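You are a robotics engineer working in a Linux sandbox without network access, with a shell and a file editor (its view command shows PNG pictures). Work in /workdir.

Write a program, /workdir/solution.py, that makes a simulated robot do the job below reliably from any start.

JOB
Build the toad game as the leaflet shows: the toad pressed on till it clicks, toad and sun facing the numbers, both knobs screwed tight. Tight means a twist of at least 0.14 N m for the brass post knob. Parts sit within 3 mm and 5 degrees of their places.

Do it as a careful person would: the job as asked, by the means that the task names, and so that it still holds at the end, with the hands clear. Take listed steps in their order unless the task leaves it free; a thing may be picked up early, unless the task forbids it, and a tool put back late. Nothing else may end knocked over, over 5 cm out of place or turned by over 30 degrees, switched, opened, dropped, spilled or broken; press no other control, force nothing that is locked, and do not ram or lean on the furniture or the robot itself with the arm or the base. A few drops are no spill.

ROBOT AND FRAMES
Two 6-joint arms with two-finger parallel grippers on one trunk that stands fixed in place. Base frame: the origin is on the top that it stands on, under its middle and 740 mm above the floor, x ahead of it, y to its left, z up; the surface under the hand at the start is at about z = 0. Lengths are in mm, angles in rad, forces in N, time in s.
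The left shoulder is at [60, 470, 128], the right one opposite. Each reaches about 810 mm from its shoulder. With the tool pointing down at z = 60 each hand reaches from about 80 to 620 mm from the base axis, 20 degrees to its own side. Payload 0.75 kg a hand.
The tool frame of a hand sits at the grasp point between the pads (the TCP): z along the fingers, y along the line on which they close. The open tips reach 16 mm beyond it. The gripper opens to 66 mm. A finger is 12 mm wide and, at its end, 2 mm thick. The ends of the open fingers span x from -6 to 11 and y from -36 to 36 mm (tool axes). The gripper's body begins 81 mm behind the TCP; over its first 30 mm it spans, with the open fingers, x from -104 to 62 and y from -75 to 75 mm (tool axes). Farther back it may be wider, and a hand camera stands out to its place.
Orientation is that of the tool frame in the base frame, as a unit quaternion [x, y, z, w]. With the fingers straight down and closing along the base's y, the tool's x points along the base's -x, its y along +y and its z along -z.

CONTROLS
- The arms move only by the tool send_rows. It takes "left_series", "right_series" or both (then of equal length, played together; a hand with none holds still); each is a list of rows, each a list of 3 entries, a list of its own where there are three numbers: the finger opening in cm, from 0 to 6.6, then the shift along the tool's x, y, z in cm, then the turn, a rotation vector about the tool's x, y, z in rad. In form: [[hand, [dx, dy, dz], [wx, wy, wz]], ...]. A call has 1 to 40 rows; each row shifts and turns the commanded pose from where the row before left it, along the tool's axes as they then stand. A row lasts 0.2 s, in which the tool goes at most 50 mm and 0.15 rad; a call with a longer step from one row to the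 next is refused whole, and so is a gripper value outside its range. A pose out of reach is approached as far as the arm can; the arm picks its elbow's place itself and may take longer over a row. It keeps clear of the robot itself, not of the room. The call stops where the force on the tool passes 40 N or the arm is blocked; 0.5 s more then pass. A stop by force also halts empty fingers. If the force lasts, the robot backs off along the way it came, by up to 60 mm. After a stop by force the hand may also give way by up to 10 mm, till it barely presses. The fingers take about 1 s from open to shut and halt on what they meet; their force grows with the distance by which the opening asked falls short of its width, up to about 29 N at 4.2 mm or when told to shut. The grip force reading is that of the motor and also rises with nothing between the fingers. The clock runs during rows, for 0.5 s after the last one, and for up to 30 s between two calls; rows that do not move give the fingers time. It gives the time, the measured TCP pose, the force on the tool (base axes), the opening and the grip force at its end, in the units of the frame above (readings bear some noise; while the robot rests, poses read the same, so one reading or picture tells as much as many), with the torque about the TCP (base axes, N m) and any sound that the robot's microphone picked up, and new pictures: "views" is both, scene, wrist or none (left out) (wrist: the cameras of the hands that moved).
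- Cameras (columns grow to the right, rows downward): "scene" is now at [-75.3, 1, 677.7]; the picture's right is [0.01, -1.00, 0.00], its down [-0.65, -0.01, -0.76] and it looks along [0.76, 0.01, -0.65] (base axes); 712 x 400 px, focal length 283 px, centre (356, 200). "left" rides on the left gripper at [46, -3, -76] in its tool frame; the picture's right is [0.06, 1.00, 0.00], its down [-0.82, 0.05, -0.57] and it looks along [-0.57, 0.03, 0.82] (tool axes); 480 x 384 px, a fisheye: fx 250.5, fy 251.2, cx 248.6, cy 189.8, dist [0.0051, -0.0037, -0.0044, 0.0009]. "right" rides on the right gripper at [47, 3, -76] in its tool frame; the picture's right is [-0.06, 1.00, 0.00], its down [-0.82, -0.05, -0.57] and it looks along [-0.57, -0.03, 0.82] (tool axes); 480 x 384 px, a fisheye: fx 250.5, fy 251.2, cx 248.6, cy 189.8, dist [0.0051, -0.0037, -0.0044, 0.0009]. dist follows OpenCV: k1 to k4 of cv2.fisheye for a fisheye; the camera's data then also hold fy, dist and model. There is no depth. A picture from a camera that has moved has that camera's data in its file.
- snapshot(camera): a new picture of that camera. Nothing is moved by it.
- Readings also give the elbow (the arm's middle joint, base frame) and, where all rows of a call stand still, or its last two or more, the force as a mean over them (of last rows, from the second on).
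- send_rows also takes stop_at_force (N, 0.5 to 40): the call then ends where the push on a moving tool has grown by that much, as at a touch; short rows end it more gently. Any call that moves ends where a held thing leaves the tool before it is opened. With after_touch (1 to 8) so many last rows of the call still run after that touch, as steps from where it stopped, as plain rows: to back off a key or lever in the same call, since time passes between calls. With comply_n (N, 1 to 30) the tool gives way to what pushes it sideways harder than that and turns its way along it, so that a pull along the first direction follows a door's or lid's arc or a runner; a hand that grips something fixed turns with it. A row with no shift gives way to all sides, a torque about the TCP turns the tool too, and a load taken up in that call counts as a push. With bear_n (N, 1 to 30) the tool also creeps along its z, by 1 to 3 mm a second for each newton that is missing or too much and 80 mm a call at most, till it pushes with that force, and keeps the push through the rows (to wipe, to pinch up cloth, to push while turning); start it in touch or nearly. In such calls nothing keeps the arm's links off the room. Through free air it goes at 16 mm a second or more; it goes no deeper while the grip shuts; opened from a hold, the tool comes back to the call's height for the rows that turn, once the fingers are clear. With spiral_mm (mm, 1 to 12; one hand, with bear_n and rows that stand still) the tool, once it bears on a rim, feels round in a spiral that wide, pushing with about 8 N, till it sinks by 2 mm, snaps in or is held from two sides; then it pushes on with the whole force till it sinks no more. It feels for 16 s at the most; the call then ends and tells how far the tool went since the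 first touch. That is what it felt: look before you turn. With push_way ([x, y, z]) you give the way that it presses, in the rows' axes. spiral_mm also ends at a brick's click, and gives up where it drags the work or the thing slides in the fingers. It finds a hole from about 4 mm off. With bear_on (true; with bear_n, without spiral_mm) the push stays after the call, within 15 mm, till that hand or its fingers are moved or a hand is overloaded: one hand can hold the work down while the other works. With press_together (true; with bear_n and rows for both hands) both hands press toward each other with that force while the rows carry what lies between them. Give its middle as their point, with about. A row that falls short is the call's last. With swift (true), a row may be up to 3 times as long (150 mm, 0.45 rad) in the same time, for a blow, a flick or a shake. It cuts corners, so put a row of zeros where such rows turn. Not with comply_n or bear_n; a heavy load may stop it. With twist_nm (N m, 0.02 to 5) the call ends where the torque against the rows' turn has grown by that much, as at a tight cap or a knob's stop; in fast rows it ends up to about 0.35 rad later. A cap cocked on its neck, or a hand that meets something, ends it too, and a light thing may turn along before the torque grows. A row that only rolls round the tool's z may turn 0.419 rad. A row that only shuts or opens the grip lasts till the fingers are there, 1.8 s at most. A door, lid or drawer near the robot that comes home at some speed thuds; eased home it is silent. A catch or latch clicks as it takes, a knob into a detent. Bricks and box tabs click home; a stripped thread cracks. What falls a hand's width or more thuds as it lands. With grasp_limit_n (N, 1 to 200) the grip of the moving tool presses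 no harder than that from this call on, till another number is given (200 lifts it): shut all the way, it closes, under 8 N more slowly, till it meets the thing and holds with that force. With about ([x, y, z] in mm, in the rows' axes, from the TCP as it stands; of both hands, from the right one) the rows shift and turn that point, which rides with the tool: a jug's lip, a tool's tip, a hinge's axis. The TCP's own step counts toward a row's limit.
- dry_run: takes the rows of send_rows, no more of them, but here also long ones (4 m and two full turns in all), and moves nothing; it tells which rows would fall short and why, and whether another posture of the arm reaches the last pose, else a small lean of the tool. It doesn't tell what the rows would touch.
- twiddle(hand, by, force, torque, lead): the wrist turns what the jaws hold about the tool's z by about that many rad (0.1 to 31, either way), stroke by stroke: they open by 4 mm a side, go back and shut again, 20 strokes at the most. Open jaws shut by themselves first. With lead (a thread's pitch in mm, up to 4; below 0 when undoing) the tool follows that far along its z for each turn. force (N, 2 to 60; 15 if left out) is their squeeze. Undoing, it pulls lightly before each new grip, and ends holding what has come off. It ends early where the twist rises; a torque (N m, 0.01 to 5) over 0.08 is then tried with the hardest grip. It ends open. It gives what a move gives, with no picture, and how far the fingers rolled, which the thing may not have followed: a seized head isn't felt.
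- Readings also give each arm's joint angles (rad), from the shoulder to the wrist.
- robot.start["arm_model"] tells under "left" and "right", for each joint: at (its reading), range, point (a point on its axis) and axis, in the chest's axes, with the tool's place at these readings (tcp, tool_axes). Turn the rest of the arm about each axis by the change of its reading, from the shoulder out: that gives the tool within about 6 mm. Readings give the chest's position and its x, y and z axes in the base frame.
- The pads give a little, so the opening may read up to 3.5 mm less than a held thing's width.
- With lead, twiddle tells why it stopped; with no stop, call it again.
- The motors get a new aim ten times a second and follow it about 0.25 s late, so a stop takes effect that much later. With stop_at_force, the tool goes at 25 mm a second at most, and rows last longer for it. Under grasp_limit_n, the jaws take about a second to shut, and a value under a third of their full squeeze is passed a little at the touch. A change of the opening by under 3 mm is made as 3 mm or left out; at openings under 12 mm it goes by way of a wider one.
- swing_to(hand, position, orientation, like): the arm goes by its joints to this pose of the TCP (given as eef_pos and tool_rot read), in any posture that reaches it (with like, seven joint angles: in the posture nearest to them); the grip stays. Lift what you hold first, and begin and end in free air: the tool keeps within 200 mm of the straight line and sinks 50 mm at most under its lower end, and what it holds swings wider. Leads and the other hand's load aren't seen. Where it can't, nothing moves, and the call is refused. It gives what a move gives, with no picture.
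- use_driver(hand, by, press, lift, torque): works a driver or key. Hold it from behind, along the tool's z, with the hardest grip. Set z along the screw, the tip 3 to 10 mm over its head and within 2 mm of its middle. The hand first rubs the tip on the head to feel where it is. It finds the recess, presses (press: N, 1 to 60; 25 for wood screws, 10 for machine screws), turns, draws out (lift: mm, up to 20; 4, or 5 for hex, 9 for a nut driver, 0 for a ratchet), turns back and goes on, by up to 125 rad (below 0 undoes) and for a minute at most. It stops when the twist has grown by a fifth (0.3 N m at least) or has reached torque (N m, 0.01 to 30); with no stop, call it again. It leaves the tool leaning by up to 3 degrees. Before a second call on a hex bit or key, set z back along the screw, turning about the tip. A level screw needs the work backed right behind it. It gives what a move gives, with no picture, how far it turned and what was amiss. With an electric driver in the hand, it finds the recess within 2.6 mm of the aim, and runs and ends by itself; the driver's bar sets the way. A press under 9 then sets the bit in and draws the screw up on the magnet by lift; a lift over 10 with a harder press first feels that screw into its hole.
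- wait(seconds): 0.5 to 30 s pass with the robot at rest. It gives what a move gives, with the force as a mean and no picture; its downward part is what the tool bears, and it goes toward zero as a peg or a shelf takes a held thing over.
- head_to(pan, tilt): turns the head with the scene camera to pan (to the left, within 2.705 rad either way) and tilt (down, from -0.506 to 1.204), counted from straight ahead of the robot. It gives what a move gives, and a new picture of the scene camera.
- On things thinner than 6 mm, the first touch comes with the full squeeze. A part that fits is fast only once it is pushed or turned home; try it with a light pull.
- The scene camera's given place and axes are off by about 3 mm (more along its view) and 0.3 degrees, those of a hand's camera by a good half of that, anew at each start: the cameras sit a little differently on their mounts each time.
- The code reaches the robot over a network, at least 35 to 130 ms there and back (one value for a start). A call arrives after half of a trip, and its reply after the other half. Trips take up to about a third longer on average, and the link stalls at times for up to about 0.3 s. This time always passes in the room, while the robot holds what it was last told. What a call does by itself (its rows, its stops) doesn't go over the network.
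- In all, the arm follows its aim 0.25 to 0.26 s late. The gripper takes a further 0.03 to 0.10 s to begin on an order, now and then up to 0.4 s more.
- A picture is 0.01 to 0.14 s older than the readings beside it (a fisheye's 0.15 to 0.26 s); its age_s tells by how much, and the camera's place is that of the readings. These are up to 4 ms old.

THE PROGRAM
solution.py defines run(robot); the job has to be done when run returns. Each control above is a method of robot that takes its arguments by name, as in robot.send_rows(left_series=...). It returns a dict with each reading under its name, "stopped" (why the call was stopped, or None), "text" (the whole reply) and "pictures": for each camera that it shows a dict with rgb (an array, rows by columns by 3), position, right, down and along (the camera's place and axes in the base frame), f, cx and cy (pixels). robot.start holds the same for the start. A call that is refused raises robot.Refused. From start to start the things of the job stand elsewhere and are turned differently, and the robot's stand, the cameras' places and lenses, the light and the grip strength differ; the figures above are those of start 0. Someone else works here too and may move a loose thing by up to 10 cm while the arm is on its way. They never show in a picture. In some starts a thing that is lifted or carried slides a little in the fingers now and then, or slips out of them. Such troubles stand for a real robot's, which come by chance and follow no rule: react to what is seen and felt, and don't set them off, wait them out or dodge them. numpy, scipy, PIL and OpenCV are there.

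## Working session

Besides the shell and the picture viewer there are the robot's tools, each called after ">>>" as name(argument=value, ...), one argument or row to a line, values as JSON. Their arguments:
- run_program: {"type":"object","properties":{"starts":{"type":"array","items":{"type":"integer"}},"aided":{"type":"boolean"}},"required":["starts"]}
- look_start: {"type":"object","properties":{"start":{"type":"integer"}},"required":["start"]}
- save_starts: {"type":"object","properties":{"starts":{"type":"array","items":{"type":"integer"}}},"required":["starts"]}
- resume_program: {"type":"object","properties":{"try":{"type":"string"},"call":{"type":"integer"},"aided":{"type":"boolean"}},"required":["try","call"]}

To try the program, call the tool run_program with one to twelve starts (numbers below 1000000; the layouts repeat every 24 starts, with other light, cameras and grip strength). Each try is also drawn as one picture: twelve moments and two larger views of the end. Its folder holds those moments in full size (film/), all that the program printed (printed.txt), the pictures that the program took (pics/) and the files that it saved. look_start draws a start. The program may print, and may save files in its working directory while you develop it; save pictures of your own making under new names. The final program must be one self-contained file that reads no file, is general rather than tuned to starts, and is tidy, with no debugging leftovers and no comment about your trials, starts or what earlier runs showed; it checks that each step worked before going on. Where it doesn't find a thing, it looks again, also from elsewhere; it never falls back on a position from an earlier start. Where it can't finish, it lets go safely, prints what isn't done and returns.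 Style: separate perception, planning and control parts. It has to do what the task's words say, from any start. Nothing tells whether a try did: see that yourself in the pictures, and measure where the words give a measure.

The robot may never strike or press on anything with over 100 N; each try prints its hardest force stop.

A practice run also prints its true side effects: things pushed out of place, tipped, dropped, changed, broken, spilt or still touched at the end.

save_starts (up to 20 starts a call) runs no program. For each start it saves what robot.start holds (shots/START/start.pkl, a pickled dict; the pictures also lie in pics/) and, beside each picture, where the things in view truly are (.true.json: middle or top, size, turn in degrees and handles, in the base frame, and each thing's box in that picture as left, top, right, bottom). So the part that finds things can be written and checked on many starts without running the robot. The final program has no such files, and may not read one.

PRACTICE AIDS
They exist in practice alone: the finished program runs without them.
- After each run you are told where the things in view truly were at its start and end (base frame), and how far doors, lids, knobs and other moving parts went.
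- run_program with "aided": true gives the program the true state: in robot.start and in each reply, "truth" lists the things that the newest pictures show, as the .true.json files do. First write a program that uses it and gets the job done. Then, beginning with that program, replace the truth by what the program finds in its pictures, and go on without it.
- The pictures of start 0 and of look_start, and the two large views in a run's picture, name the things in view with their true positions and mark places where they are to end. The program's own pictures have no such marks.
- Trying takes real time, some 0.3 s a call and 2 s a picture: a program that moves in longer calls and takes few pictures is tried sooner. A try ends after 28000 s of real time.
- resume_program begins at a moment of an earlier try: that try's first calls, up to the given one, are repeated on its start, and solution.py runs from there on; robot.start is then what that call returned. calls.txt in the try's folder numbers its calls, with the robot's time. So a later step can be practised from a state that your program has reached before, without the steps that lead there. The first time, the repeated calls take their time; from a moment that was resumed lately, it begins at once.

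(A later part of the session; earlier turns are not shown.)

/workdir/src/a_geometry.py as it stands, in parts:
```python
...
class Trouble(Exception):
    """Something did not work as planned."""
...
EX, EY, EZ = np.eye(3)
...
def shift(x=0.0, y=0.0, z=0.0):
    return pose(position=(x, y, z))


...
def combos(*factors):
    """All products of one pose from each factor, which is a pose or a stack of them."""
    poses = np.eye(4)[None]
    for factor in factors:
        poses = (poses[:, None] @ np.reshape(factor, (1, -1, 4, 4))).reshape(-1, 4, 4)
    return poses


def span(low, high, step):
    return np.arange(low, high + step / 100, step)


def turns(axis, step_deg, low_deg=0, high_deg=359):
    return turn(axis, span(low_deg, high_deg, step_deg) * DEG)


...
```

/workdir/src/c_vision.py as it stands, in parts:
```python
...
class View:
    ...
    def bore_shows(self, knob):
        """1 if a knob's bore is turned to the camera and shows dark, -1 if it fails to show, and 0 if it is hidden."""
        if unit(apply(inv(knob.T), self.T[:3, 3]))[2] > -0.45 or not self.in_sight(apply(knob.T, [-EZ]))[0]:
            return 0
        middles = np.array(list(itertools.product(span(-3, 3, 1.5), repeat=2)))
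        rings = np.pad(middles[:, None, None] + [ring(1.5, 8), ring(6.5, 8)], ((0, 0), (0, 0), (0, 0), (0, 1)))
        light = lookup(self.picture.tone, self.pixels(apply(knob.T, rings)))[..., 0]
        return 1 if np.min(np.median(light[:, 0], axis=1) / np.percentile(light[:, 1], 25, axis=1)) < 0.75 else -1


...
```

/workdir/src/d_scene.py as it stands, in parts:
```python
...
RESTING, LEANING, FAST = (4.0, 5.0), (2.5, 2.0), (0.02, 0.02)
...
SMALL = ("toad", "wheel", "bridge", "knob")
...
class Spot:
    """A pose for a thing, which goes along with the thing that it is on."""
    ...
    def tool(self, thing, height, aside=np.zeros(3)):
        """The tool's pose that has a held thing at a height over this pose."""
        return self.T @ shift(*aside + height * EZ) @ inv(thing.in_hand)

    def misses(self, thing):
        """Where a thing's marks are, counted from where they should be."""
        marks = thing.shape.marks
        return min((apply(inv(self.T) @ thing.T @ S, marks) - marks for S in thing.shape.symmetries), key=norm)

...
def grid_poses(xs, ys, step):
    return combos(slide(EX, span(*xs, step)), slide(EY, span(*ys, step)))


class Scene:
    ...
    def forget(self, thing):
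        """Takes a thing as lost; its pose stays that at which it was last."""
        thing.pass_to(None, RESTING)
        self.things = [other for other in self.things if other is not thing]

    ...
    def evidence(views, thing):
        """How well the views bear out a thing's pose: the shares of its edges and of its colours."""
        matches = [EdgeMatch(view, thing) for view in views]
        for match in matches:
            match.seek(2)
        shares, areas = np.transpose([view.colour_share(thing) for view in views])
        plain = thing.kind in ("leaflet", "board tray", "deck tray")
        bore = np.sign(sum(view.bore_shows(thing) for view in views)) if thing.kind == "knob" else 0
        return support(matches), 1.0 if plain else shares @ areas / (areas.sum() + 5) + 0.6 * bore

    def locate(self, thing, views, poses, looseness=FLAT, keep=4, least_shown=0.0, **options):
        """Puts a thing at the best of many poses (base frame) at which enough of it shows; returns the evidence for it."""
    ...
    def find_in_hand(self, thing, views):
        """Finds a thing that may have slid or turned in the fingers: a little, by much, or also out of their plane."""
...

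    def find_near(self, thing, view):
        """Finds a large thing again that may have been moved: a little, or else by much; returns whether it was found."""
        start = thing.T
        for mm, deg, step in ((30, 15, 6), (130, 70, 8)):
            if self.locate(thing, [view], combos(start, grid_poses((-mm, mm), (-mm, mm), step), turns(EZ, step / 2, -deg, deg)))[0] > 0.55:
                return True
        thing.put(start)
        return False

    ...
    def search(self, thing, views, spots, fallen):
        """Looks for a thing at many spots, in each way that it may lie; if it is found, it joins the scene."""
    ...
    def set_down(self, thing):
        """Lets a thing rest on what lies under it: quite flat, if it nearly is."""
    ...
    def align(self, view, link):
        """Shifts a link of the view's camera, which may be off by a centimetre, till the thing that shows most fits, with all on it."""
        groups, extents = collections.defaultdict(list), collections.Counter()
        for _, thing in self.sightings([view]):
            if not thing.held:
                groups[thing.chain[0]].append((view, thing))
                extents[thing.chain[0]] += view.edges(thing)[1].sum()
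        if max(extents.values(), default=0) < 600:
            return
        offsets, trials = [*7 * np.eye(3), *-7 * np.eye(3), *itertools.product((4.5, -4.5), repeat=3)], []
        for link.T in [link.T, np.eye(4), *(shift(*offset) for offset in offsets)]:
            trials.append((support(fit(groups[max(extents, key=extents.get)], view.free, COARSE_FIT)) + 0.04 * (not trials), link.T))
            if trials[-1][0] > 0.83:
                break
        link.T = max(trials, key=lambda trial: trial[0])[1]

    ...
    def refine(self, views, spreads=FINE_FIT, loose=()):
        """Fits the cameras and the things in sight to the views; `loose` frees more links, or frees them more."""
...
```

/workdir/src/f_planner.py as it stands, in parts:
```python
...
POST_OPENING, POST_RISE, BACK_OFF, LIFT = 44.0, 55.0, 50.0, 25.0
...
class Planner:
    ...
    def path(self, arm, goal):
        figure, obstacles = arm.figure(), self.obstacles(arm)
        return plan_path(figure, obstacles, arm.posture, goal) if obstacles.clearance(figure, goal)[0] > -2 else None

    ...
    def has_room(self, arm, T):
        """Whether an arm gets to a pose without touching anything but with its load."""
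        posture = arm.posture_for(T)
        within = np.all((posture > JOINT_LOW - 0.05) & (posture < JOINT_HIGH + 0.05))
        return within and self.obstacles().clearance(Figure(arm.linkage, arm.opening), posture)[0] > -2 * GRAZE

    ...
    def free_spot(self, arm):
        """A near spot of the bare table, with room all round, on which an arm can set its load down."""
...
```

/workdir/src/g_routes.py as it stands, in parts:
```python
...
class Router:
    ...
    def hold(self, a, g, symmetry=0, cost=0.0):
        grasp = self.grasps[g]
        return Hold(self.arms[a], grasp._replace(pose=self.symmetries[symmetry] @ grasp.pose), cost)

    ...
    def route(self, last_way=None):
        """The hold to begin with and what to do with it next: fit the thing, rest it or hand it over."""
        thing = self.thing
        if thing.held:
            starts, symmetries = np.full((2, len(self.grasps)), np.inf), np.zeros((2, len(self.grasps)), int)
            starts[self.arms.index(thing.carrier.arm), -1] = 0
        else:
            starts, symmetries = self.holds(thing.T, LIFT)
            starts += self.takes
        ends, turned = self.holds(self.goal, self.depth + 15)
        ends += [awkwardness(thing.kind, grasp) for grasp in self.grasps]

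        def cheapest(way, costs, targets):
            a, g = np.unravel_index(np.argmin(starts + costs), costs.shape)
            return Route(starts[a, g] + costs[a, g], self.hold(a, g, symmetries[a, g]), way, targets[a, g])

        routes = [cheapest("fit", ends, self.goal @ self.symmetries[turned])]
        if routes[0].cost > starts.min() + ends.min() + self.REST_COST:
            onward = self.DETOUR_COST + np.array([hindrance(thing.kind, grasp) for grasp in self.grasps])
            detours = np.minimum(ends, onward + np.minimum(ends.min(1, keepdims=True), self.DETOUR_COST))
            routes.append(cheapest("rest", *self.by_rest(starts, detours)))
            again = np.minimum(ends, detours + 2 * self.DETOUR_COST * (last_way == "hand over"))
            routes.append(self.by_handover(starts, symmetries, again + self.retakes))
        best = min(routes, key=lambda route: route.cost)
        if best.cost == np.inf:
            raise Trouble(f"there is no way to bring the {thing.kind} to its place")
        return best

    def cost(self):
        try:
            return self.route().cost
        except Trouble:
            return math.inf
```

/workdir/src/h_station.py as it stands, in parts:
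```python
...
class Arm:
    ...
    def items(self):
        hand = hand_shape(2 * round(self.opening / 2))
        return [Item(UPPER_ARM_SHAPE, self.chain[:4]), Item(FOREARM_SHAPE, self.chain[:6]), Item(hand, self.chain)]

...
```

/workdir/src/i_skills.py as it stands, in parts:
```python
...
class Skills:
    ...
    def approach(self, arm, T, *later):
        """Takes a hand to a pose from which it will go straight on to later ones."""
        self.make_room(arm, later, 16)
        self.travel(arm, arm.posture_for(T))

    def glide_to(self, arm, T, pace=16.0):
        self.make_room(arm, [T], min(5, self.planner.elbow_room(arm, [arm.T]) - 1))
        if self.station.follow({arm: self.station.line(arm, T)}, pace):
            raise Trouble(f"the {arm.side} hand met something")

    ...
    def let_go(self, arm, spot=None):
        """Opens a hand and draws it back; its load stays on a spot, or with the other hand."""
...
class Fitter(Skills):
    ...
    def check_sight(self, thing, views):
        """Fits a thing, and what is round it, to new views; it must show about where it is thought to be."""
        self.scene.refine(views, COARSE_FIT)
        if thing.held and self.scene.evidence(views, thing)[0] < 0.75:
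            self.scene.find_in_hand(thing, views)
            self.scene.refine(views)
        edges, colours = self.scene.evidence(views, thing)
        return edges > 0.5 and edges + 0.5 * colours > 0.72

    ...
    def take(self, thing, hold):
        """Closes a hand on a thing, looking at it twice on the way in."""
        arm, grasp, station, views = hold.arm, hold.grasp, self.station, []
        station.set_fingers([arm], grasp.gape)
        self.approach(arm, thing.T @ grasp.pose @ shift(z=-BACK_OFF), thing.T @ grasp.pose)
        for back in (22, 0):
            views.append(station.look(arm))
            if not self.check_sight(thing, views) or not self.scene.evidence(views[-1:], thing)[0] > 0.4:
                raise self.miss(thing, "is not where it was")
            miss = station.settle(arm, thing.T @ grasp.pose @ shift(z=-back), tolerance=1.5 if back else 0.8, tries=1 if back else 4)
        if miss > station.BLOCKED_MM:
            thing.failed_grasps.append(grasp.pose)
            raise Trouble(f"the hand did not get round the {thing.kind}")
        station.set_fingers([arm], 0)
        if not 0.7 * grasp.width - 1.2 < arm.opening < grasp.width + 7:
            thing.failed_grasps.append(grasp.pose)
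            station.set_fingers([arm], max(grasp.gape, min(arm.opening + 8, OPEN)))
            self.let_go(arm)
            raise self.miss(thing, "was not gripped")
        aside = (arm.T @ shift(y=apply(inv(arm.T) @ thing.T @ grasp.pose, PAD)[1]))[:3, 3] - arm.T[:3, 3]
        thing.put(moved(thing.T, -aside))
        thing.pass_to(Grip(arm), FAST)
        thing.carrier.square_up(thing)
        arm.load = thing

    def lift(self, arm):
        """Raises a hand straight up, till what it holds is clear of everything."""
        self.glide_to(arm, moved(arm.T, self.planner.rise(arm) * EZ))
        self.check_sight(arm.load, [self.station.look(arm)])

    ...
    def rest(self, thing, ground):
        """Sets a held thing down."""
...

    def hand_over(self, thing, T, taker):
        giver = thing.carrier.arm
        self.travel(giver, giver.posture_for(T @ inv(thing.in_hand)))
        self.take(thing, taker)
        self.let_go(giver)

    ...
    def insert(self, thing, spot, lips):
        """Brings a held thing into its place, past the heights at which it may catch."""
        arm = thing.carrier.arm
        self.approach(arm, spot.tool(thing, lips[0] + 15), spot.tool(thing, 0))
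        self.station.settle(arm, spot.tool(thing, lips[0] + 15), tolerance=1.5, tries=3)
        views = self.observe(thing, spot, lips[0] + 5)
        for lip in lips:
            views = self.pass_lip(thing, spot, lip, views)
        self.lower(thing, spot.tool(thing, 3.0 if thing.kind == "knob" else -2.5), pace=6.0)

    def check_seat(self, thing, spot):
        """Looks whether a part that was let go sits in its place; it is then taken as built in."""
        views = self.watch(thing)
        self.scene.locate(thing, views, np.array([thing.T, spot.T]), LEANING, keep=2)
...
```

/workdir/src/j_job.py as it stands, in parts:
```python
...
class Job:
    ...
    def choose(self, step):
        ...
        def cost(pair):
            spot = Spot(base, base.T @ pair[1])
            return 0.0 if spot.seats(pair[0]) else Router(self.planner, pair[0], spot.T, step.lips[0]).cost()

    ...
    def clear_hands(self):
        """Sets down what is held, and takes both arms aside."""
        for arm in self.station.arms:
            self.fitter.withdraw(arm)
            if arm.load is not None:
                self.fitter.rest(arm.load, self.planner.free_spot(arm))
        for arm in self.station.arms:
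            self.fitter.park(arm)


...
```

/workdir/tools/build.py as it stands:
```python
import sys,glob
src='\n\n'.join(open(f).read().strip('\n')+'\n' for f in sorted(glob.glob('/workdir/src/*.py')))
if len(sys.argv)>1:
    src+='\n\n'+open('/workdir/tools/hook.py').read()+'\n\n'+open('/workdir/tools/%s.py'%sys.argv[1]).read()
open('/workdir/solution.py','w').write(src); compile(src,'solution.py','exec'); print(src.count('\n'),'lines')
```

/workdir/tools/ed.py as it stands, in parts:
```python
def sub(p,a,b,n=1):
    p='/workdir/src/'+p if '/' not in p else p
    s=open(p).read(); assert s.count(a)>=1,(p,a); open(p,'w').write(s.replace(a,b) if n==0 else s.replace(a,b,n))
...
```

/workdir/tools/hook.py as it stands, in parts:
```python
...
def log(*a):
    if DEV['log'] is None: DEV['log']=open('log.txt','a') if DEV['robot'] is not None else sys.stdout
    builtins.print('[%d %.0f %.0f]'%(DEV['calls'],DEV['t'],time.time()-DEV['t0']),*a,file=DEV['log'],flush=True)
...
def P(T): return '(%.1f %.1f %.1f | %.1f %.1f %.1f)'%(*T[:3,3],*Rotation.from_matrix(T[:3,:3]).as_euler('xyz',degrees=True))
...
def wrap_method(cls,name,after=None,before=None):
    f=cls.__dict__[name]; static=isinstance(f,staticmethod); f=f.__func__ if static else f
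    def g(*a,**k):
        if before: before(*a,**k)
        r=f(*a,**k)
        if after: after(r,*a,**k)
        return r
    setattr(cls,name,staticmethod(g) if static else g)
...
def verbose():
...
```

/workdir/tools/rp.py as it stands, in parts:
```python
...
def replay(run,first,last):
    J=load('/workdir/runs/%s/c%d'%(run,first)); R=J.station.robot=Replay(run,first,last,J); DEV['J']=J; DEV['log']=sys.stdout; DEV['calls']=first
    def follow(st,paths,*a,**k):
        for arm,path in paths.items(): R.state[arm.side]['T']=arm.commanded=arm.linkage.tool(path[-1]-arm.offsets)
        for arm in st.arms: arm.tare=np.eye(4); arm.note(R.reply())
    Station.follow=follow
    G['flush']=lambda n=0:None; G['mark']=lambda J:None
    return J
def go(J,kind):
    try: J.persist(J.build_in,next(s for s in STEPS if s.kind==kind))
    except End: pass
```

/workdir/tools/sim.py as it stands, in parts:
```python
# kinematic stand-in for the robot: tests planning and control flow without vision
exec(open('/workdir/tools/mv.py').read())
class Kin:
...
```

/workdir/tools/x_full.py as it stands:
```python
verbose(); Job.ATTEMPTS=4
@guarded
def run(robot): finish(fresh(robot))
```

```bash
cd /workdir; cat > /tmp/e.py <<'E'
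import sys; sys.path.insert(0,'/workdir/tools')
from ed import *
sub('c_vision.py','axis=1)) < 0.75 else -1','axis=1)) < 0.72 else -1')
sub('d_scene.py','shares @ areas / (areas.sum() + 5) + 0.6 * bore','shares @ areas / (areas.sum() + 5) * (1 + 0.7 * bore)')
sub('d_scene.py','''    def find_near(self, thing, view):
''','''    def find_close_by(self, thing, views):
        """Finds a small thing that may lie a little otherwise than thought."""
        centre = thing.shape.centre
        poses = combos(grid_poses((-15, 15), (-15, 15), 3), thing.T, shift(*centre), turns(EZ, 6, -18, 18), shift(*-centre))
        self.locate(thing, views, poses, RESTING)
        self.set_down(thing)

    def find_near(self, thing, view):
''')
sub('i_skills.py','''        if thing.held and self.scene.evidence(views, thing)[0] < 0.75:
            self.scene.find_in_hand(thing, views)
            self.scene.refine(views)
        edges, colours = self.scene.evidence(views, thing)
        return edges''','''        edges = self.scene.evidence(views, thing)[0]
        if edges < 0.75 if thing.held else edges < 0.6 and thing.kind in SMALL:
            (self.scene.find_in_hand if thing.held else self.scene.find_close_by)(thing, views)
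            self.scene.refine(views)
        edges, colours = self.scene.evidence(views, thing)
        return edges''')
sub('i_skills.py','''        arm, grasp, station, views = hold.arm, hold.grasp, self.station, []
''','''        arm, grasp, station, views, planned = hold.arm, hold.grasp, self.station, [], Spot(None, thing.T)
''')
sub('i_skills.py','''                raise self.miss(thing, "is not where it was")
            miss = station''','''                raise self.miss(thing, "is not where it was")
            if not thing.held and thing.kind in SMALL and np.abs(planned.misses(thing)[:, :2]).max() > 9:
                raise Trouble(f"the {thing.kind} lies otherwise than planned")
            miss = station''')
sub('i_skills.py','''    def hand_over(self, thing, T, taker):
''','''    def put_away(self, arm):
        """Lets a load down on the bare table, as far as the hand gets, and lets go; how it then lies is not known."""
        thing, spot = arm.load, self.planner.free_spot(arm)
        height = next((height for height in span(0, 60, 3) if self.planner.has_room(arm, spot.tool(thing, height - 6))), 60)
        self.approach(arm, spot.tool(thing, height + LIFT), spot.tool(thing, height))
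        self.glide_to(arm, spot.tool(thing, height), pace=6.0)
        self.scene.forget(thing)
        self.let_go(arm)

    def hand_over(self, thing, T, taker):
''')
sub('i_skills.py','''-2.5), pace=6.0)

    def check_seat''','''-2.5), pace=6.0)
        if spot.misses(thing)[:, 2].max() > 10:
            raise Trouble(f"the {thing.kind} stuck on its way in")

    def check_seat''')
sub('i_skills.py','''            if not thing.held:
                self.take(thing, route.hold)
                self.lift(route.hold.arm)
                continue
''','''            if route.cost == math.inf:
                if thing.held:
                    self.put_away(thing.carrier.arm)
                raise Trouble(f"there is no way to bring the {thing.kind} to its place")
            if not thing.held:
                self.take(thing, route.hold)
                self.lift(route.hold.arm)
                continue
''')
sub('g_routes.py','''        best = min(routes, key=lambda route: route.cost)
        if best.cost == np.inf:
            raise Trouble(f"there is no way to bring the {thing.kind} to its place")
        return best

    def cost(self):
        try:
            return self.route().cost
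        except Trouble:
            return math.inf
''','''        return min(routes, key=lambda route: route.cost)
''')
sub('g_routes.py','''fit the thing, rest it or hand it over."""''','''fit the thing, rest it or hand it over; no way has no finite cost."""''')
sub('j_job.py','step.lips[0]).cost()','step.lips[0]).route().cost')
sub('j_job.py','self.fitter.rest(arm.load, self.planner.free_spot(arm))\n        for arm','self.fitter.put_away(arm)\n        for arm')
E
python3 /tmp/e.py; grep -n "\.cost()" tools/*.py | head; cat tools/sim.py | head -120
```

```text
# kinematic stand-in for the robot: tests planning and control flow without vision
exec(open('/workdir/tools/mv.py').read())
class Kin:
    class Refused(Exception): pass
    def __init__(s,n):
        s.start=pickle.load(open(f'/workdir/shots/{n}/start.pkl','rb')); s.sides=('left','right'); s.t=0; s.n=0; s.pics=0
        s.L={h:Linkage(np.add(s.start['chest position'],s.start['arm_model'][h]['point'][1])) for h in s.sides}
        s.cmd={h:tool_of(s.start,h) for h in s.sides}; s.q={h:s.L[h].joints(s.cmd[h],False) for h in s.sides}; s.w={h:66.0 for h in s.sides}; s.width={h:23.8 for h in s.sides}; s.twist=0; s.turns=0
    def go(s,h):
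        q=s.L[h].joints(s.cmd[h],False); a=Arm.__new__(Arm); a.linkage=s.L[h]; a.bias=0; sag,fr=a.lags(q); q=q+sag; s.q[h]=np.clip(s.q[h],q-fr,q+fr)
        if np.any(s.q[h]<JOINT_LOW-0.12) or np.any(s.q[h]>JOINT_HIGH+0.12): s.bad.add('%s %s'%(h,np.round(s.q[h],1)))
    bad=set()
    def reply(s,text='',stopped=None):
        r=dict(text=text,stopped=stopped,t=s.t); s.n+=1
        for h in s.sides:
            T=s.L[h].tool(s.q[h]); r.update({h+'_eef_pos':T[:3,3],h+'_tool_rot':Rotation.from_matrix(T[:3,:3]).as_quat(),h+'_grip_width':s.w[h],h+'_force':[0,0,0],h+'_ft_torque':-s.twist*T[:3,2]})
        return r
    def wait(s,seconds): s.t+=seconds; return s.reply()
    def head_to(s,**k): return s.reply()
    def swing_to(s,hand,position,orientation,like): s.cmd[hand]=pose(Rotation.from_quat(orientation).as_matrix(),position); s.go(hand); s.t+=1; return s.reply()
    def send_rows(s,left_series=None,right_series=None,**k):
        for h,rows in zip(s.sides,(left_series,right_series)):
            for w,d,r in rows or ():
                assert norm(d)<=5 and norm(r)<=(0.15 if norm(d)+norm(r[:2])>0 else 0.419) and 0<=w<=6.6,(w,d,r)
                s.cmd[h]=s.cmd[h]@step_pose(np.r_[np.multiply(d,10),r]); s.go(h); s.w[h]=10*w if w else s.width[h]
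        s.t+=0.5+0.2*len(left_series or right_series); stop=None
        if 'twist_nm' in k:
            s.turns+=1
            if s.turns%10 in (9,0): stop='twist'; s.twist=0.3
        return s.reply('heard: snap' if 'bear_n' in k else '',stop)
def world(n):
    R=Kin(n); st=Station(R,Scene()); J=Job(st,Planner(st.scene,st.arms)); DEV['J']=J; R.bad=set()
    J.scene.things=[Thing(k,T) for k,T,tilt in layout(n)]
    for t in J.scene.things:
        if t.kind not in FURNITURE+('leaflet',):
            o=[u for u in J.scene.all('board tray','deck tray') if np.all(np.abs(apply(inv(u.T),t.middle)[:2])<(127,147))]
            if o: t.pass_to(o[0],SETTLED)
    J.parts=J.scene.all(*[s.kind for s in STEPS]); J.site=J.planner.work_site()
    for s in STEPS: J.open_places[s.kind]=J.open_places[s.kind][:len(J.scene.all(s.kind))]
    return J,R
def _look(s,arm=None):
    s.robot.pics+=1; s.robot.t+=1; arm=arm or s.arms[0]
    return View(arm.picture,arm.chain+[arm.mount],[t.as_now() for t in s.scene.things],arm.blind(),arm.free)
Station.look=_look; Scene.refine=lambda *a,**k:[]; Scene.evidence=staticmethod(lambda *a:(0.9,0.9)); Scene.locate=lambda *a,**k:(0.9,0.9); Scene.find_near=lambda *a:True
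wrap_method(Fitter,'take',before=lambda s,th,hold:s.station.robot.width.update({hold.arm.side:hold.grasp.width}))
wrap_method(Fastener,'stroke',lambda r,s,arm,k,spot,gently:k.put(spot.T@shift(z=1)))
wrap_method(Fitter,'check_seat',before=lambda s,th,spot:th.put(spot.T))
RNG=np.random.default_rng(int(os.environ.get('SEED',0)))
def _jolt(r,s,th,hold):
    g=th.carrier.link; g.set(g.T@step_pose(RNG.normal(size=6)*np.r_[1.2,0.2,1.5,0.5*DEG,(3 if th.kind in SMALL else 1.5)*DEG,0.5*DEG]))
wrap_method(Fitter,'take',_jolt)
OUT=[]
def note(x): OUT.append(x); V and builtins.print('   ',x,flush=True)
V=False; G['print']=lambda *a:note('!!'+' '.join(map(str,a)))
wrap_method(Planner,'next_pull',lambda r,s,goal:note('pull%d/c%.0f'%(len(r[0]),s.crowding(r[0]).max())))
wrap_method(Fitter,'take',before=lambda s,th,hold:note('%s:%s%s'%(th.kind[:4],hold.arm.side[0].upper(),'h' if th.held else '')+(' '+G2(hold.grasp)+P(th.T) if V else '')))
wrap_method(Fitter,'observe',lambda r,s,*a,**k:len(r)<1+k.get('count',2) and note('views%d'%len(r)))
wrap_method(Fastener,'screw',lambda r,s,k,spot:0)
wrap_method(Planner,'roll_room',lambda r,s,arm,*a:min(r[0]+r[1],9)<4 and note('room%.1f'%(r[0]+r[1])))
Job.ATTEMPTS=2
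def whole(n,only=None):
    J,R=world(n); OUT.clear(); t0=time.time()
    try:
        J.persist(J.set_cabinet)
        for step in STEPS if only is None else ():
            J.take_step(step)
        J.clear_hands()
    except Trouble as e: note('STOP')
    builtins.print(n,np.round(J.site[:2,3]),' '.join(OUT),'| calls',R.n+R.pics,'pics',R.pics,'t %.0f cpu %.0f'%(R.t,time.time()-t0),list(R.bad)[:3] or '',flush=True)
    return J
if __name__=='__main__':
    V='v' in sys.argv
    for n in [int(a) for a in sys.argv[1:] if a.isdigit()]: whole(n,'drag' if 'drag' in sys.argv else None)
```

```bash
cd /workdir; grep -h INSERTED runs/04[4-9]*/log.txt runs/05*/log.txt | python3 -c "
import sys,re,collections
d=collections.defaultdict(list)
for l in sys.stdin:
    m=re.search(r'INSERTED (.*) x .* z (\S+)\.\.(\S+)',l); d[m[1]].append(float(m[3]))
for k,v in d.items(): print(k,len(v),sorted(v)[:2],sorted(v)[-6:])
"
```

```text
divider 22 [-0.4, -0.2] [0.5, 0.5, 0.6, 1.0, 1.1, 1.9]
deck 11 [0.7, 0.8] [1.4, 1.5, 1.6, 1.9, 2.1, 2.1]
toad 9 [1.5, 1.7] [1.9, 2.0, 2.3, 2.3, 2.4, 2.5]
wheel 9 [0.1, 0.3] [0.5, 0.7, 0.8, 0.8, 0.9, 1.2]
bridge 18 [-1.1, -0.4] [0.5, 0.6, 0.6, 1.1, 1.1, 1.1]
sun board 11 [-0.2, -0.1] [0.6, 0.6, 0.8, 0.9, 8.1, 25.6]
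side board 18 [-0.7, -0.4] [0.5, 0.5, 0.6, 0.8, 1.1, 1.3]
knob 17 [5.9, 6.2] [7.5, 7.6, 7.9, 8.1, 8.2, 8.3]
```

```bash
cd /workdir; sed -i 's/\[:, 2\].max() > 10:/[:, 2].max() > 11:/' src/i_skills.py; sed -i 's/ATTEMPTS=4/ATTEMPTS=6/' tools/x_full.py; (python3 tools/sim.py 3 | cut -c1-400) & ls runs/052_start170/c5*.pkl; cat > /tmp/a5.py <<'E'
exec(open('/workdir/tools/rp.py').read()); verbose()
wrap_method(Scene,'find_close_by',lambda r,s,th,v:log('close by',P(th.T),np.round(s.evidence(v,th),2)))
c=max(int(f[1:-4]) for f in os.listdir('/workdir/runs/052_start170') if re.match(r'c\d+\.pkl',f) and int(f[1:-4])<514)
J=replay('052_start170',c,530); go(J,'wheel')
E
python3 /tmp/a5.py | cut -c1-160; wait
```

```text
runs/052_start170/c508.pkl
[508 0 0] ===== build_in wheel
[510 0 1] table [('cabinet', 0.95), ('deck tray', 0.94), ('leaflet', 0.66), ('board tray', 0.94)]
[510 0 1] ROUTE wheel right fit 7.2 pad[ 0  0 13] lean30 w22 (515.4 -42.7 72.8 | 0.0 -0.0 90.1) None
[514 0 2] close by (526.5 -481.6 0.0 | 0.0 0.0 162.3) [0.15 0.07]
[514 0 2] sight wheel False [0.16 0.07] (527.1 -481.1 0.0 | 0.0 0.0 163.0) 
[514 0 2] PRINT Trouble: the wheel is not where it was.
[514] Trouble: the wheel is not where it was.
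[515 0 3] table [('cabinet', 0.95), ('deck tray', 0.96), ('leaflet', 0.67), ('board tray', 0.94)]
[519 0 5] search wheel True (550.0 -571.8 0.0 | 0.0 0.0 8.0) [0.75 0.93]
[522 0 8] search wheel True (550.1 -570.0 0.0 | 0.0 0.0 6.8) [0.77 0.9 ]
[522 0 9] ROUTE wheel right fit 5.9 pad[ 0  0 13] lean30 w22 (515.6 -43.0 72.8 | -0.0 0.0 -89.8) None
[526 0 9] close by (550.8 -564.2 -3.2 | 1.4 -0.8 4.8) [0.8  0.94]
[526 0 9] sight wheel True [0.8  0.94] (550.6 -565.5 -4.1 | 1.7 -0.7 4.9) 
[526 0 9] !! wanted right recorded (527, 'scene')
[531 0 10] sight wheel True [0.81 0.94] (548.9 -566.6 -1.1 | 1.0 -0.5 4.7) 
[531 0 10] fingers 0 [18.7]
3 [430. -44.] pull13/c0 divi:L divi:L divi:Rh deck:R knob:R knob:L views1 toad:R whee:R brid:L brid:L brid:R sun :L side:L side:L side:Rh knob:R room2.9 knob:L | calls 759 pics 214 t 1141 cpu 65 
```

```bash
cd /workdir; python3 tools/build.py x_full
```

```text
3006 lines
```

>>> run_program(
  starts=[192,195,198,199,200,203,205,206,207,212,213,214],
  aided=true,
)

```text
start 192: the program did not end by itself; ended at 145 s after 45 calls; force stops 0; side effects: none; picture: runs/053_start192/film.png
truly, at the start (base frame, mm): toad game cabinet middle [525.0, 2.0, 59.0], turned 90.0 degrees; cream sun board middle [357.0, 319.0, 58.0], turned 83.0 degrees; red side board middle [403.0, 314.0, 32.0], turned 83.0 degrees; red side board middle [448.0, 309.0, 32.0], turned 83.0 degrees; pale divider middle [494.0, 303.0, 28.0], turned 83.0 degrees; pale divider middle [540.0, 298.0, 28.0], turned 83.0 degrees; green deck middle [433.0, -282.0, 40.0], turned 89.0 degrees; yellow paddle wheel middle [578.0, -284.0, 16.0], turned 89.0 degrees; chrome bridge middle [585.0, 232.0, 23.0], turned 83.0 degrees; chrome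 bridge middle [627.0, 351.0, 22.0], turned -53.0 degrees; brass toad middle [582.0, -202.0, 34.0], turned 89.0 degrees; brass post knob middle [498.0, -455.0, 9.0], turned 142.0 degrees; brass post knob middle [621.0, -445.0, 9.0], turned -132.0 degrees; toad game leaflet middle [171.0, 116.0, 133.0], turned 94.0 degrees; grey parts tray middle [483.0, -283.0, 12.0], turned 89.0 degrees; grey parts tray middle [478.0, 305.0, 10.0], turned 83.0 degrees
truly, at the end (base frame, mm): toad game cabinet middle [525.0, 2.0, 59.0], turned 90.0 degrees; cream sun board middle [357.0, 319.0, 58.0], turned 83.0 degrees; red side board middle [403.0, 314.0, 32.0], turned 83.0 degrees; red side board middle [448.0, 309.0, 32.0], turned 83.0 degrees; pale divider middle [494.0, 303.0, 28.0], turned 83.0 degrees; pale divider middle [540.0, 298.0, 28.0], turned 83.0 degrees; green deck middle [433.0, -282.0, 40.0], turned 89.0 degrees; yellow paddle wheel middle [578.0, -284.0, 16.0], turned 89.0 degrees; chrome bridge middle [585.0, 232.0, 23.0], turned 83.0 degrees; chrome bridge middle [627.0, 351.0, 22.0], turned -53.0 degrees; brass toad middle [582.0, -202.0, 34.0], turned 89.0 degrees; brass post knob middle [498.0, -455.0, 9.0], turned 142.0 degrees; brass post knob middle [621.0, -445.0, 9.0], turned -132.0 degrees; grey parts tray middle [478.0, 305.0, 10.0], turned 83.0 degrees; grey parts tray middle [483.0, -283.0, 12.0], turned 89.0 degrees

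start 195: the program ran to its end; ended at 2053 s after 1247 calls; force stops 0; side effects: none; picture: runs/053_start195/film.png
truly, at the start (base frame, mm): toad game cabinet middle [524.0, -44.0, 59.0], turned 80.0 degrees; cream sun board middle [398.0, 253.0, 58.0], turned 92.0 degrees; red side board middle [444.0, 254.0, 32.0], turned 92.0 degrees; red side board middle [490.0, 256.0, 32.0], turned 92.0 degrees; pale divider middle [536.0, 257.0, 28.0], turned 92.0 degrees; pale divider middle [582.0, 259.0, 28.0], turned 92.0 degrees; green deck middle [470.0, -345.0, 40.0], turned 90.0 degrees; yellow paddle wheel middle [636.0, -505.0, 11.0], turned -24.0 degrees; chrome bridge middle [637.0, 201.0, 23.0], turned 92.0 degrees; chrome bridge middle [633.0, 338.0, 23.0], turned 96.0 degrees; brass toad middle [619.0, -263.0, 34.0], turned 90.0 degrees; brass post knob middle [590.0, -445.0, 14.0], turned 90.0 degrees; brass post knob middle [633.0, -337.0, 14.0], turned -85.0 degrees; toad game leaflet middle [202.0, -52.0, 133.0], turned 91.0 degrees; grey parts tray middle [520.0, 257.0, 10.0], turned 92.0 degrees; grey parts tray middle [520.0, -345.0, 12.0], turned 90.0 degrees
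truly, at the end (base frame, mm): toad game cabinet middle [429.0, -46.0, 59.0], turned 90.0 degrees; cream sun board middle [330.0, -45.0, 119.0], turned 90.0 degrees; red side board middle [429.0, 76.0, 93.0], turned 180.0 degrees; red side board middle [429.0, -168.0, 93.0], turned 0.0 degrees; green deck middle [430.0, -45.0, 75.0], turned 90.0 degrees; yellow paddle wheel middle [475.0, -45.0, 84.0], turned 90.0 degrees; chrome bridge middle [475.0, -115.0, 84.0], turned 90.0 degrees; chrome bridge middle [475.0, 24.0, 84.0], turned 90.0 degrees; brass toad middle [404.0, -45.0, 95.0], turned 90.0 degrees; brass post knob middle [328.0, -170.0, 115.0], turned 6.0 degrees; brass post knob middle [329.0, 79.0, 115.0], turned -21.0 degrees; grey parts tray middle [520.0, -345.0, 12.0], turned 90.0 degrees; grey parts tray middle [521.0, 257.0, 10.0], turned 92.0 degrees
[1247] open {} calls 1247 t 2053 real 4532

start 198: the simulator could not run this start; take another

start 199: the program ran to its end; ended at 2115 s after 1296 calls; force stops 0; side effects: none; picture: runs/053_start199/film.png
truly, at the start (base frame, mm): toad game cabinet middle [555.0, -2.0, 59.0], turned 160.0 degrees; cream sun board middle [398.0, 305.0, 58.0], turned 90.0 degrees; red side board middle [444.0, 305.0, 32.0], turned 90.0 degrees; red side board middle [490.0, 305.0, 32.0], turned 90.0 degrees; pale divider middle [536.0, 305.0, 28.0], turned 90.0 degrees; pale divider middle [582.0, 305.0, 28.0], turned 90.0 degrees; green deck middle [456.0, -281.0, 40.0], turned 90.0 degrees; yellow paddle wheel middle [632.0, -341.0, 16.0], turned -59.0 degrees; chrome bridge middle [635.0, 245.0, 23.0], turned 90.0 degrees; chrome bridge middle [681.0, 400.0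, 18.0], turned -90.0 degrees; brass toad middle [605.0, -199.0, 34.0], turned 90.0 degrees; brass post knob middle [576.0, -381.0, 14.0], turned 90.0 degrees; brass post knob middle [517.0, -442.0, 9.0], turned 95.0 degrees; toad game leaflet middle [201.0, -95.0, 133.0], turned 94.0 degrees; grey parts tray middle [506.0, -281.0, 12.0], turned 90.0 degrees
truly, at the end (base frame, mm): toad game cabinet middle [417.0, 13.0, 59.0], turned 92.0 degrees; cream sun board middle [318.0, 9.0, 119.0], turned 92.0 degrees; red side board middle [412.0, 136.0, 93.0], turned -178.0 degrees; red side board middle [421.0, -109.0, 93.0], turned 2.0 degrees; pale divider middle [416.0, 49.0, 33.0], turned -178.0 degrees; green deck middle [418.0, 14.0, 75.0], turned 92.0 degrees; yellow paddle wheel middle [464.0, 15.0, 84.0], turned 92.0 degrees; chrome bridge middle [461.0, 86.0, 84.0], turned 92.0 degrees; chrome bridge middle [465.0, -54.0, 84.0], turned -88.0 degrees; brass toad middle [392.0, 13.0, 95.0], turned 92.0 degrees; brass post knob middle [312.0, 134.0, 115.0], turned 164.0 degrees; brass post knob middle [321.0, -115.0, 115.0], turned -163.0 degrees; grey parts tray middle [526.0, 324.0, 10.0], turned 90.0 degrees; grey parts tray middle [505.0, -284.0, 12.0], turned 90.0 degrees; toad game leaflet middle [201.0, -95.0, 133.0], turned 94.0 degrees
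[1296] open {} calls 1296 t 2115 real 4662

start 200: the program ran to its end; ended at 2091 s after 1308 calls; force stops 2, the hardest at 45 N; side effects: none; picture: runs/053_start200/film.png
truly, at the start (base frame, mm): toad game cabinet middle [452.0, -42.0, 59.0], turned -159.0 degrees; cream sun board middle [348.0, 255.0, 58.0], turned 90.0 degrees; red side board middle [394.0, 255.0, 32.0], turned 90.0 degrees; red side board middle [440.0, 255.0, 32.0], turned 90.0 degrees; pale divider middle [486.0, 255.0, 28.0], turned 90.0 degrees; pale divider middle [532.0, 255.0, 28.0], turned 90.0 degrees; green deck middle [420.0, -345.0, 40.0], turned 90.0 degrees; yellow paddle wheel middle [585.0, -323.0, 16.0], turned 151.0 degrees; chrome bridge middle [585.0, 195.0, 23.0], turned 90.0 degrees; chrome bridge middle [628.0, 336.0, 22.0], turned -37.0 degrees; brass toad middle [569.0, -263.0, 34.0], turned 90.0 degrees; brass post knob middle [497.0, -503.0, 9.0], turned -28.0 degrees; brass post knob middle [585.0, -410.0, 14.0], turned 90.0 degrees; toad game leaflet middle [163.0, -29.0, 133.0], turned 90.0 degrees; grey parts tray middle [470.0, 255.0, 10.0], turned 90.0 degrees; grey parts tray middle [470.0, -345.0, 12.0], turned 90.0 degrees
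truly, at the end (base frame, mm): toad game cabinet middle [416.0, -41.0, 59.0], turned 93.0 degrees; cream sun board middle [317.0, -46.0, 119.0], turned 93.0 degrees; red side board middle [422.0, -163.0, 93.0], turned 3.0 degrees; red side board middle [411.0, 81.0, 93.0], turned -177.0 degrees; green deck middle [417.0, -40.0, 75.0], turned 93.0 degrees; yellow paddle wheel middle [461.0, -37.0, 84.0], turned -88.0 degrees; chrome bridge middle [464.0, -108.0, 84.0], turned 93.0 degrees; chrome bridge middle [459.0, 32.0, 84.0], turned -88.0 degrees; brass toad middle [390.0, -41.0, 95.0], turned 92.0 degrees; brass post knob middle [321.0, -170.0, 115.0], turned 63.0 degrees; brass post knob middle [310.0, 79.0, 115.0], turned 26.0 degrees; grey parts tray middle [470.0, -345.0, 12.0], turned 90.0 degrees; grey parts tray middle [482.0, 285.0, 10.0], turned 90.0 degrees
[517] Trouble: the toad did not click.
[582] Trouble: the bridge lies otherwise than planned.
[632] Trouble: the bridge does not sit in its place.
[1308] open {} calls 1308 t 2091 real 4602

start 203: the program ran to its end; ended at 1029 s after 626 calls; force stops 0; side effects: none; picture: runs/053_start203/film.png
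truly, at the start (base frame, mm): toad game cabinet middle [434.0, 6.0, 59.0], turned 91.0 degrees; cream sun board middle [348.0, 305.0, 58.0], turned 90.0 degrees; red side board middle [394.0, 305.0, 32.0], turned 90.0 degrees; red side board middle [440.0, 305.0, 32.0], turned 90.0 degrees; pale divider middle [486.0, 305.0, 28.0], turned 90.0 degrees; pale divider middle [532.0, 305.0, 28.0], turned 90.0 degrees; green deck middle [429.0, -280.0, 40.0], turned 89.0 degrees; yellow paddle wheel middle [596.0, -449.0, 11.0], turned 43.0 degrees; chrome bridge middle [585.0, 245.0, 23.0], turned 90.0 degrees; chrome bridge middle [635.0, 278.0, 18.0], turned 105.0 degrees; brass toad middle [579.0, -201.0, 34.0], turned 89.0 degrees; brass post knob middle [505.0, -447.0, 9.0], turned 88.0 degrees; brass post knob middle [589.0, -309.0, 14.0], turned -49.0 degrees; toad game leaflet middle [174.0, 124.0, 133.0], turned 92.0 degrees; grey parts tray middle [470.0, 305.0, 10.0], turned 90.0 degrees; grey parts tray middle [479.0, -281.0, 12.0], turned 89.0 degrees
truly, at the end (base frame, mm): toad game cabinet middle [430.0, 11.0, 59.0], turned 91.0 degrees; cream sun board middle [398.0, 306.0, 58.0], turned 87.0 degrees; red side board middle [437.0, 305.0, 32.0], turned 87.0 degrees; red side board middle [483.0, 303.0, 32.0], turned 87.0 degrees; pale divider middle [430.0, 46.0, 33.0], turned -179.0 degrees; pale divider middle [430.0, -23.0, 33.0], turned 1.0 degrees; green deck middle [430.0, 12.0, 75.0], turned 91.0 degrees; yellow paddle wheel middle [476.0, 13.0, 84.0], turned 91.0 degrees; chrome bridge middle [625.0, 236.0, 23.0], turned 87.0 degrees; chrome bridge middle [670.0, 275.0, 18.0], turned 87.0 degrees; brass toad middle [404.0, 12.0, 95.0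], turned 92.0 degrees; brass post knob middle [505.0, -447.0, 9.0], turned 88.0 degrees; brass post knob middle [115.0, -141.0, 9.0], turned -142.0 degrees; grey parts tray middle [479.0, -281.0, 12.0], turned 89.0 degrees
[354] Trouble: there is no way to bring the knob to its place.
[560] Trouble: the left arm was stopped on its way.
[571] Trouble: the bridge lies otherwise than planned.
[576] Trouble: the bridge lies otherwise than planned.
[593] Trouble: the hand did not get round the bridge.
[607] Trouble: the hand did not get round the bridge.
[625] Trouble: the hand did not get round the bridge.
[625] Stopped there were too many troubles with one step
[626] open {'bridge': 2, 'sun board': 1, 'side board': 2, 'knob': 2} calls 626 t 1029 real 2456

start 205: the program ran to its end; ended at 2116 s after 1326 calls; force stops 0; side effects: none; picture: runs/053_start205/film.png
truly, at the start (base frame, mm): toad game cabinet middle [473.0, -73.0, 59.0], turned 175.0 degrees; cream sun board middle [398.0, 255.0, 58.0], turned 90.0 degrees; red side board middle [444.0, 255.0, 32.0], turned 90.0 degrees; red side board middle [490.0, 255.0, 32.0], turned 90.0 degrees; pale divider middle [536.0, 255.0, 28.0], turned 90.0 degrees; pale divider middle [582.0, 255.0, 28.0], turned 90.0 degrees; green deck middle [489.0, -344.0, 40.0], turned 90.0 degrees; yellow paddle wheel middle [654.0, -345.0, 16.0], turned -114.0 degrees; chrome bridge middle [635.0, 195.0, 23.0], turned 90.0 degrees; chrome bridge middle [683.0, 314.0, 22.0], turned 1.0 degrees; brass toad middle [638.0, -262.0, 34.0], turned 90.0 degrees; brass post knob middle [611.0, -503.0, 9.0], turned 105.0 degrees; brass post knob middle [655.0, -409.0, 14.0], turned 90.0 degrees; toad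 game leaflet middle [196.0, -2.0, 133.0], turned 93.0 degrees; grey parts tray middle [520.0, 255.0, 10.0], turned 90.0 degrees
truly, at the end (base frame, mm): toad game cabinet middle [424.0, -44.0, 59.0], turned 89.0 degrees; cream sun board middle [325.0, -44.0, 119.0], turned 89.0 degrees; red side board middle [424.0, 78.0, 93.0], turned 179.0 degrees; red side board middle [422.0, -166.0, 93.0], turned -1.0 degrees; green deck middle [425.0, -43.0, 75.0], turned 89.0 degrees; yellow paddle wheel middle [470.0, -44.0, 84.0], turned -90.0 degrees; chrome bridge middle [469.0, -114.0, 84.0], turned 90.0 degrees; chrome bridge middle [470.0, 26.0, 84.0], turned -91.0 degrees; brass toad middle [398.0, -43.0, 95.0], turned 90.0 degrees; brass post knob middle [322.0, -168.0, 115.0], turned -167.0 degrees; brass post knob middle [324.0, 81.0, 115.0], turned 179.0 degrees; grey parts tray middle [540.0, -344.0, 12.0], turned 90.0 degrees; grey parts tray middle [525.0, 270.0, 10.0], turned 90.0 degrees
[1326] open {} calls 1326 t 2116 real 4599

start 206: the program ran to its end; ended at 839 s after 455 calls; force stops 0; side effects: none; picture: runs/053_start206/film.png
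truly, at the start (base frame, mm): toad game cabinet middle [524.0, -57.0, 59.0], turned -171.0 degrees; cream sun board middle [358.0, 267.0, 58.0], turned 86.0 degrees; red side board middle [404.0, 264.0, 32.0], turned 86.0 degrees; red side board middle [450.0, 261.0, 32.0], turned 86.0 degrees; pale divider middle [496.0, 258.0, 28.0], turned 86.0 degrees; pale divider middle [542.0, 255.0, 28.0], turned 86.0 degrees; green deck middle [420.0, -345.0, 40.0], turned 90.0 degrees; yellow paddle wheel middle [554.0, -368.0, 16.0], turned 7.0 degrees; chrome bridge middle [591.0, 192.0, 23.0], turned 86.0 degrees; chrome bridge middle [599.0, 286.0, 23.0], turned -39.0 degrees; brass toad middle [569.0, -263.0, 34.0], turned 90.0 degrees; brass post knob middle [581.0, -496.0, 9.0], turned -163.0 degrees; brass post knob middle [468.0, -504.0, 9.0], turned 12.0 degrees; toad game leaflet middle [181.0, -12.0, 133.0], turned 91.0 degrees; grey parts tray middle [470.0, -345.0, 12.0], turned 90.0 degrees; grey parts tray middle [480.0, 259.0, 10.0], turned 86.0 degrees
truly, at the end (base frame, mm): toad game cabinet middle [430.0, -44.0, 59.0], turned 90.0 degrees; cream sun board middle [362.0, 275.0, 58.0], turned 88.0 degrees; red side board middle [408.0, 273.0, 32.0], turned 88.0 degrees; red side board middle [454.0, 271.0, 32.0], turned 88.0 degrees; pale divider middle [430.0, -78.0, 33.0], turned 0.0 degrees; green deck middle [430.0, -45.0, 75.0], turned 90.0 degrees; yellow paddle wheel middle [554.0, -368.0, 16.0], turned 7.0 degrees; chrome bridge middle [595.0, 205.0, 23.0], turned 88.0 degrees; chrome bridge middle [602.0, 300.0, 23.0], turned -38.0 degrees; brass toad middle [569.0, -263.0, 34.0], turned 90.0 degrees; brass post knob middle [549.0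, 470.0, 9.0], turned -24.0 degrees; brass post knob middle [468.0, -504.0, 9.0], turned 12.0 degrees; grey parts tray middle [470.0, -345.0, 12.0], turned 90.0 degrees; grey parts tray middle [485.0, 274.0, 10.0], turned 88.0 degrees
[418] Trouble: the knob sits askew in the hand.
[424] Trouble: the knob sits askew in the hand.
[430] Trouble: the knob sits askew in the hand.
[436] Trouble: the knob sits askew in the hand.
[442] Trouble: the knob sits askew in the hand.
[448] Trouble: the knob sits askew in the hand.
[448] Stopped there were too many troubles with one step
[455] open {'toad': 1, 'wheel': 1, 'bridge': 2, 'sun board': 1, 'side board': 2, 'knob': 2} calls 455 t 839 real 2080

start 207: the simulator could not run this start; take another

start 212: the program ran to its end; ended at 2513 s after 1612 calls; force stops 0; side effects: none; picture: runs/053_start212/film.png
truly, at the start (base frame, mm): toad game cabinet middle [499.0, -9.0, 59.0], turned -171.0 degrees; cream sun board middle [392.0, 289.0, 58.0], turned 89.0 degrees; red side board middle [438.0, 288.0, 32.0], turned 89.0 degrees; red side board middle [484.0, 287.0, 32.0], turned 89.0 degrees; pale divider middle [530.0, 287.0, 28.0], turned 89.0 degrees; pale divider middle [576.0, 286.0, 28.0], turned 89.0 degrees; green deck middle [420.0, -295.0, 40.0], turned 90.0 degrees; yellow paddle wheel middle [565.0, -295.0, 16.0], turned 90.0 degrees; chrome bridge middle [628.0, 225.0, 23.0], turned 89.0 degrees; chrome bridge middle [626.0, 374.0, 23.0], turned -142.0 degrees; brass toad middle [569.0, -213.0, 34.0], turned 90.0 degrees; brass post knob middle [455.0, -453.0, 9.0], turned 107.0 degrees; brass post knob middle [584.0, -390.0, 14.0], turned 158.0 degrees; toad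 game leaflet middle [187.0, 10.0, 133.0], turned 91.0 degrees; grey parts tray middle [470.0, -295.0, 12.0], turned 90.0 degrees; grey parts tray middle [514.0, 287.0, 10.0], turned 89.0 degrees
truly, at the end (base frame, mm): toad game cabinet middle [431.0, 4.0, 59.0], turned 93.0 degrees; cream sun board middle [332.0, -2.0, 119.0], turned 93.0 degrees; red side board middle [424.0, 126.0, 93.0], turned -177.0 degrees; red side board middle [438.0, -118.0, 93.0], turned 3.0 degrees; green deck middle [432.0, 4.0, 75.0], turned 93.0 degrees; yellow paddle wheel middle [477.0, 7.0, 84.0], turned 93.0 degrees; chrome bridge middle [481.0, -63.0, 84.0], turned 93.0 degrees; chrome bridge middle [473.0, 76.0, 84.0], turned 93.0 degrees; brass toad middle [405.0, 3.0, 95.0], turned 93.0 degrees; brass post knob middle [337.0, -126.0, 115.0], turned -172.0 degrees; brass post knob middle [324.0, 123.0, 115.0], turned -38.0 degrees; grey parts tray middle [470.0, -295.0, 12.0], turned 90.0 degrees; grey parts tray middle [532.0, 321.0, 10.0], turned 90.0 degrees
[409] Trouble: the knob sits askew in the hand.
[1141] Trouble: the knob did not become tight.
[1539] Trouble: the knob did not become tight.
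[1612] open {} calls 1612 t 2513 real 5466

start 213: the simulator could not run this start; take another

start 214: the simulator could not run this start; take another
```

```bash
cd /workdir; ls runs/053_start192 | head -30; cat runs/053_start192/printed.txt | tail; tail -5 runs/053_start192/log.txt; tail -3 runs/053_start192/calls.txt | cut -c1-200; ls runs | grep 053
```

```text
c0.pkl
calls.txt
film
film.png
log.txt
pics
printed.txt
solution.py
v003.pkl
v003.png
v007.pkl
v007.png
v010.pkl
v010.png
v014.pkl
v014.png
v017.pkl
v017.png
v020.pkl
v020.png
v024.pkl
v024.png
v028.pkl
v028.png
v032.pkl
v032.png
v036.pkl
v036.png
[21 54 94] slow swing 2.5
[42 130 242] search toad True (578.7 -202.7 5.0 | 0.0 0.0 89.5) [0.9  0.86]
[42 130 246] search wheel True (578.4 -285.3 5.0 | 0.0 0.0 89.5) [0.89 0.88]
[42 130 252] search knob True (496.4 -456.0 0.0 | 0.0 0.0 0.5) [0.84 0.85]
[42 130 261] search knob True (621.9 -446.8 0.0 | 0.0 0.0 -0.0) [0.8  0.86]
43 143.4 s send_rows
44 144.4 s wait
45 144.5 s snapshot
053_start192
053_start195
053_start198
053_start199
053_start200
053_start203
053_start205
053_start206
053_start207
053_start212
053_start213
053_start214
```

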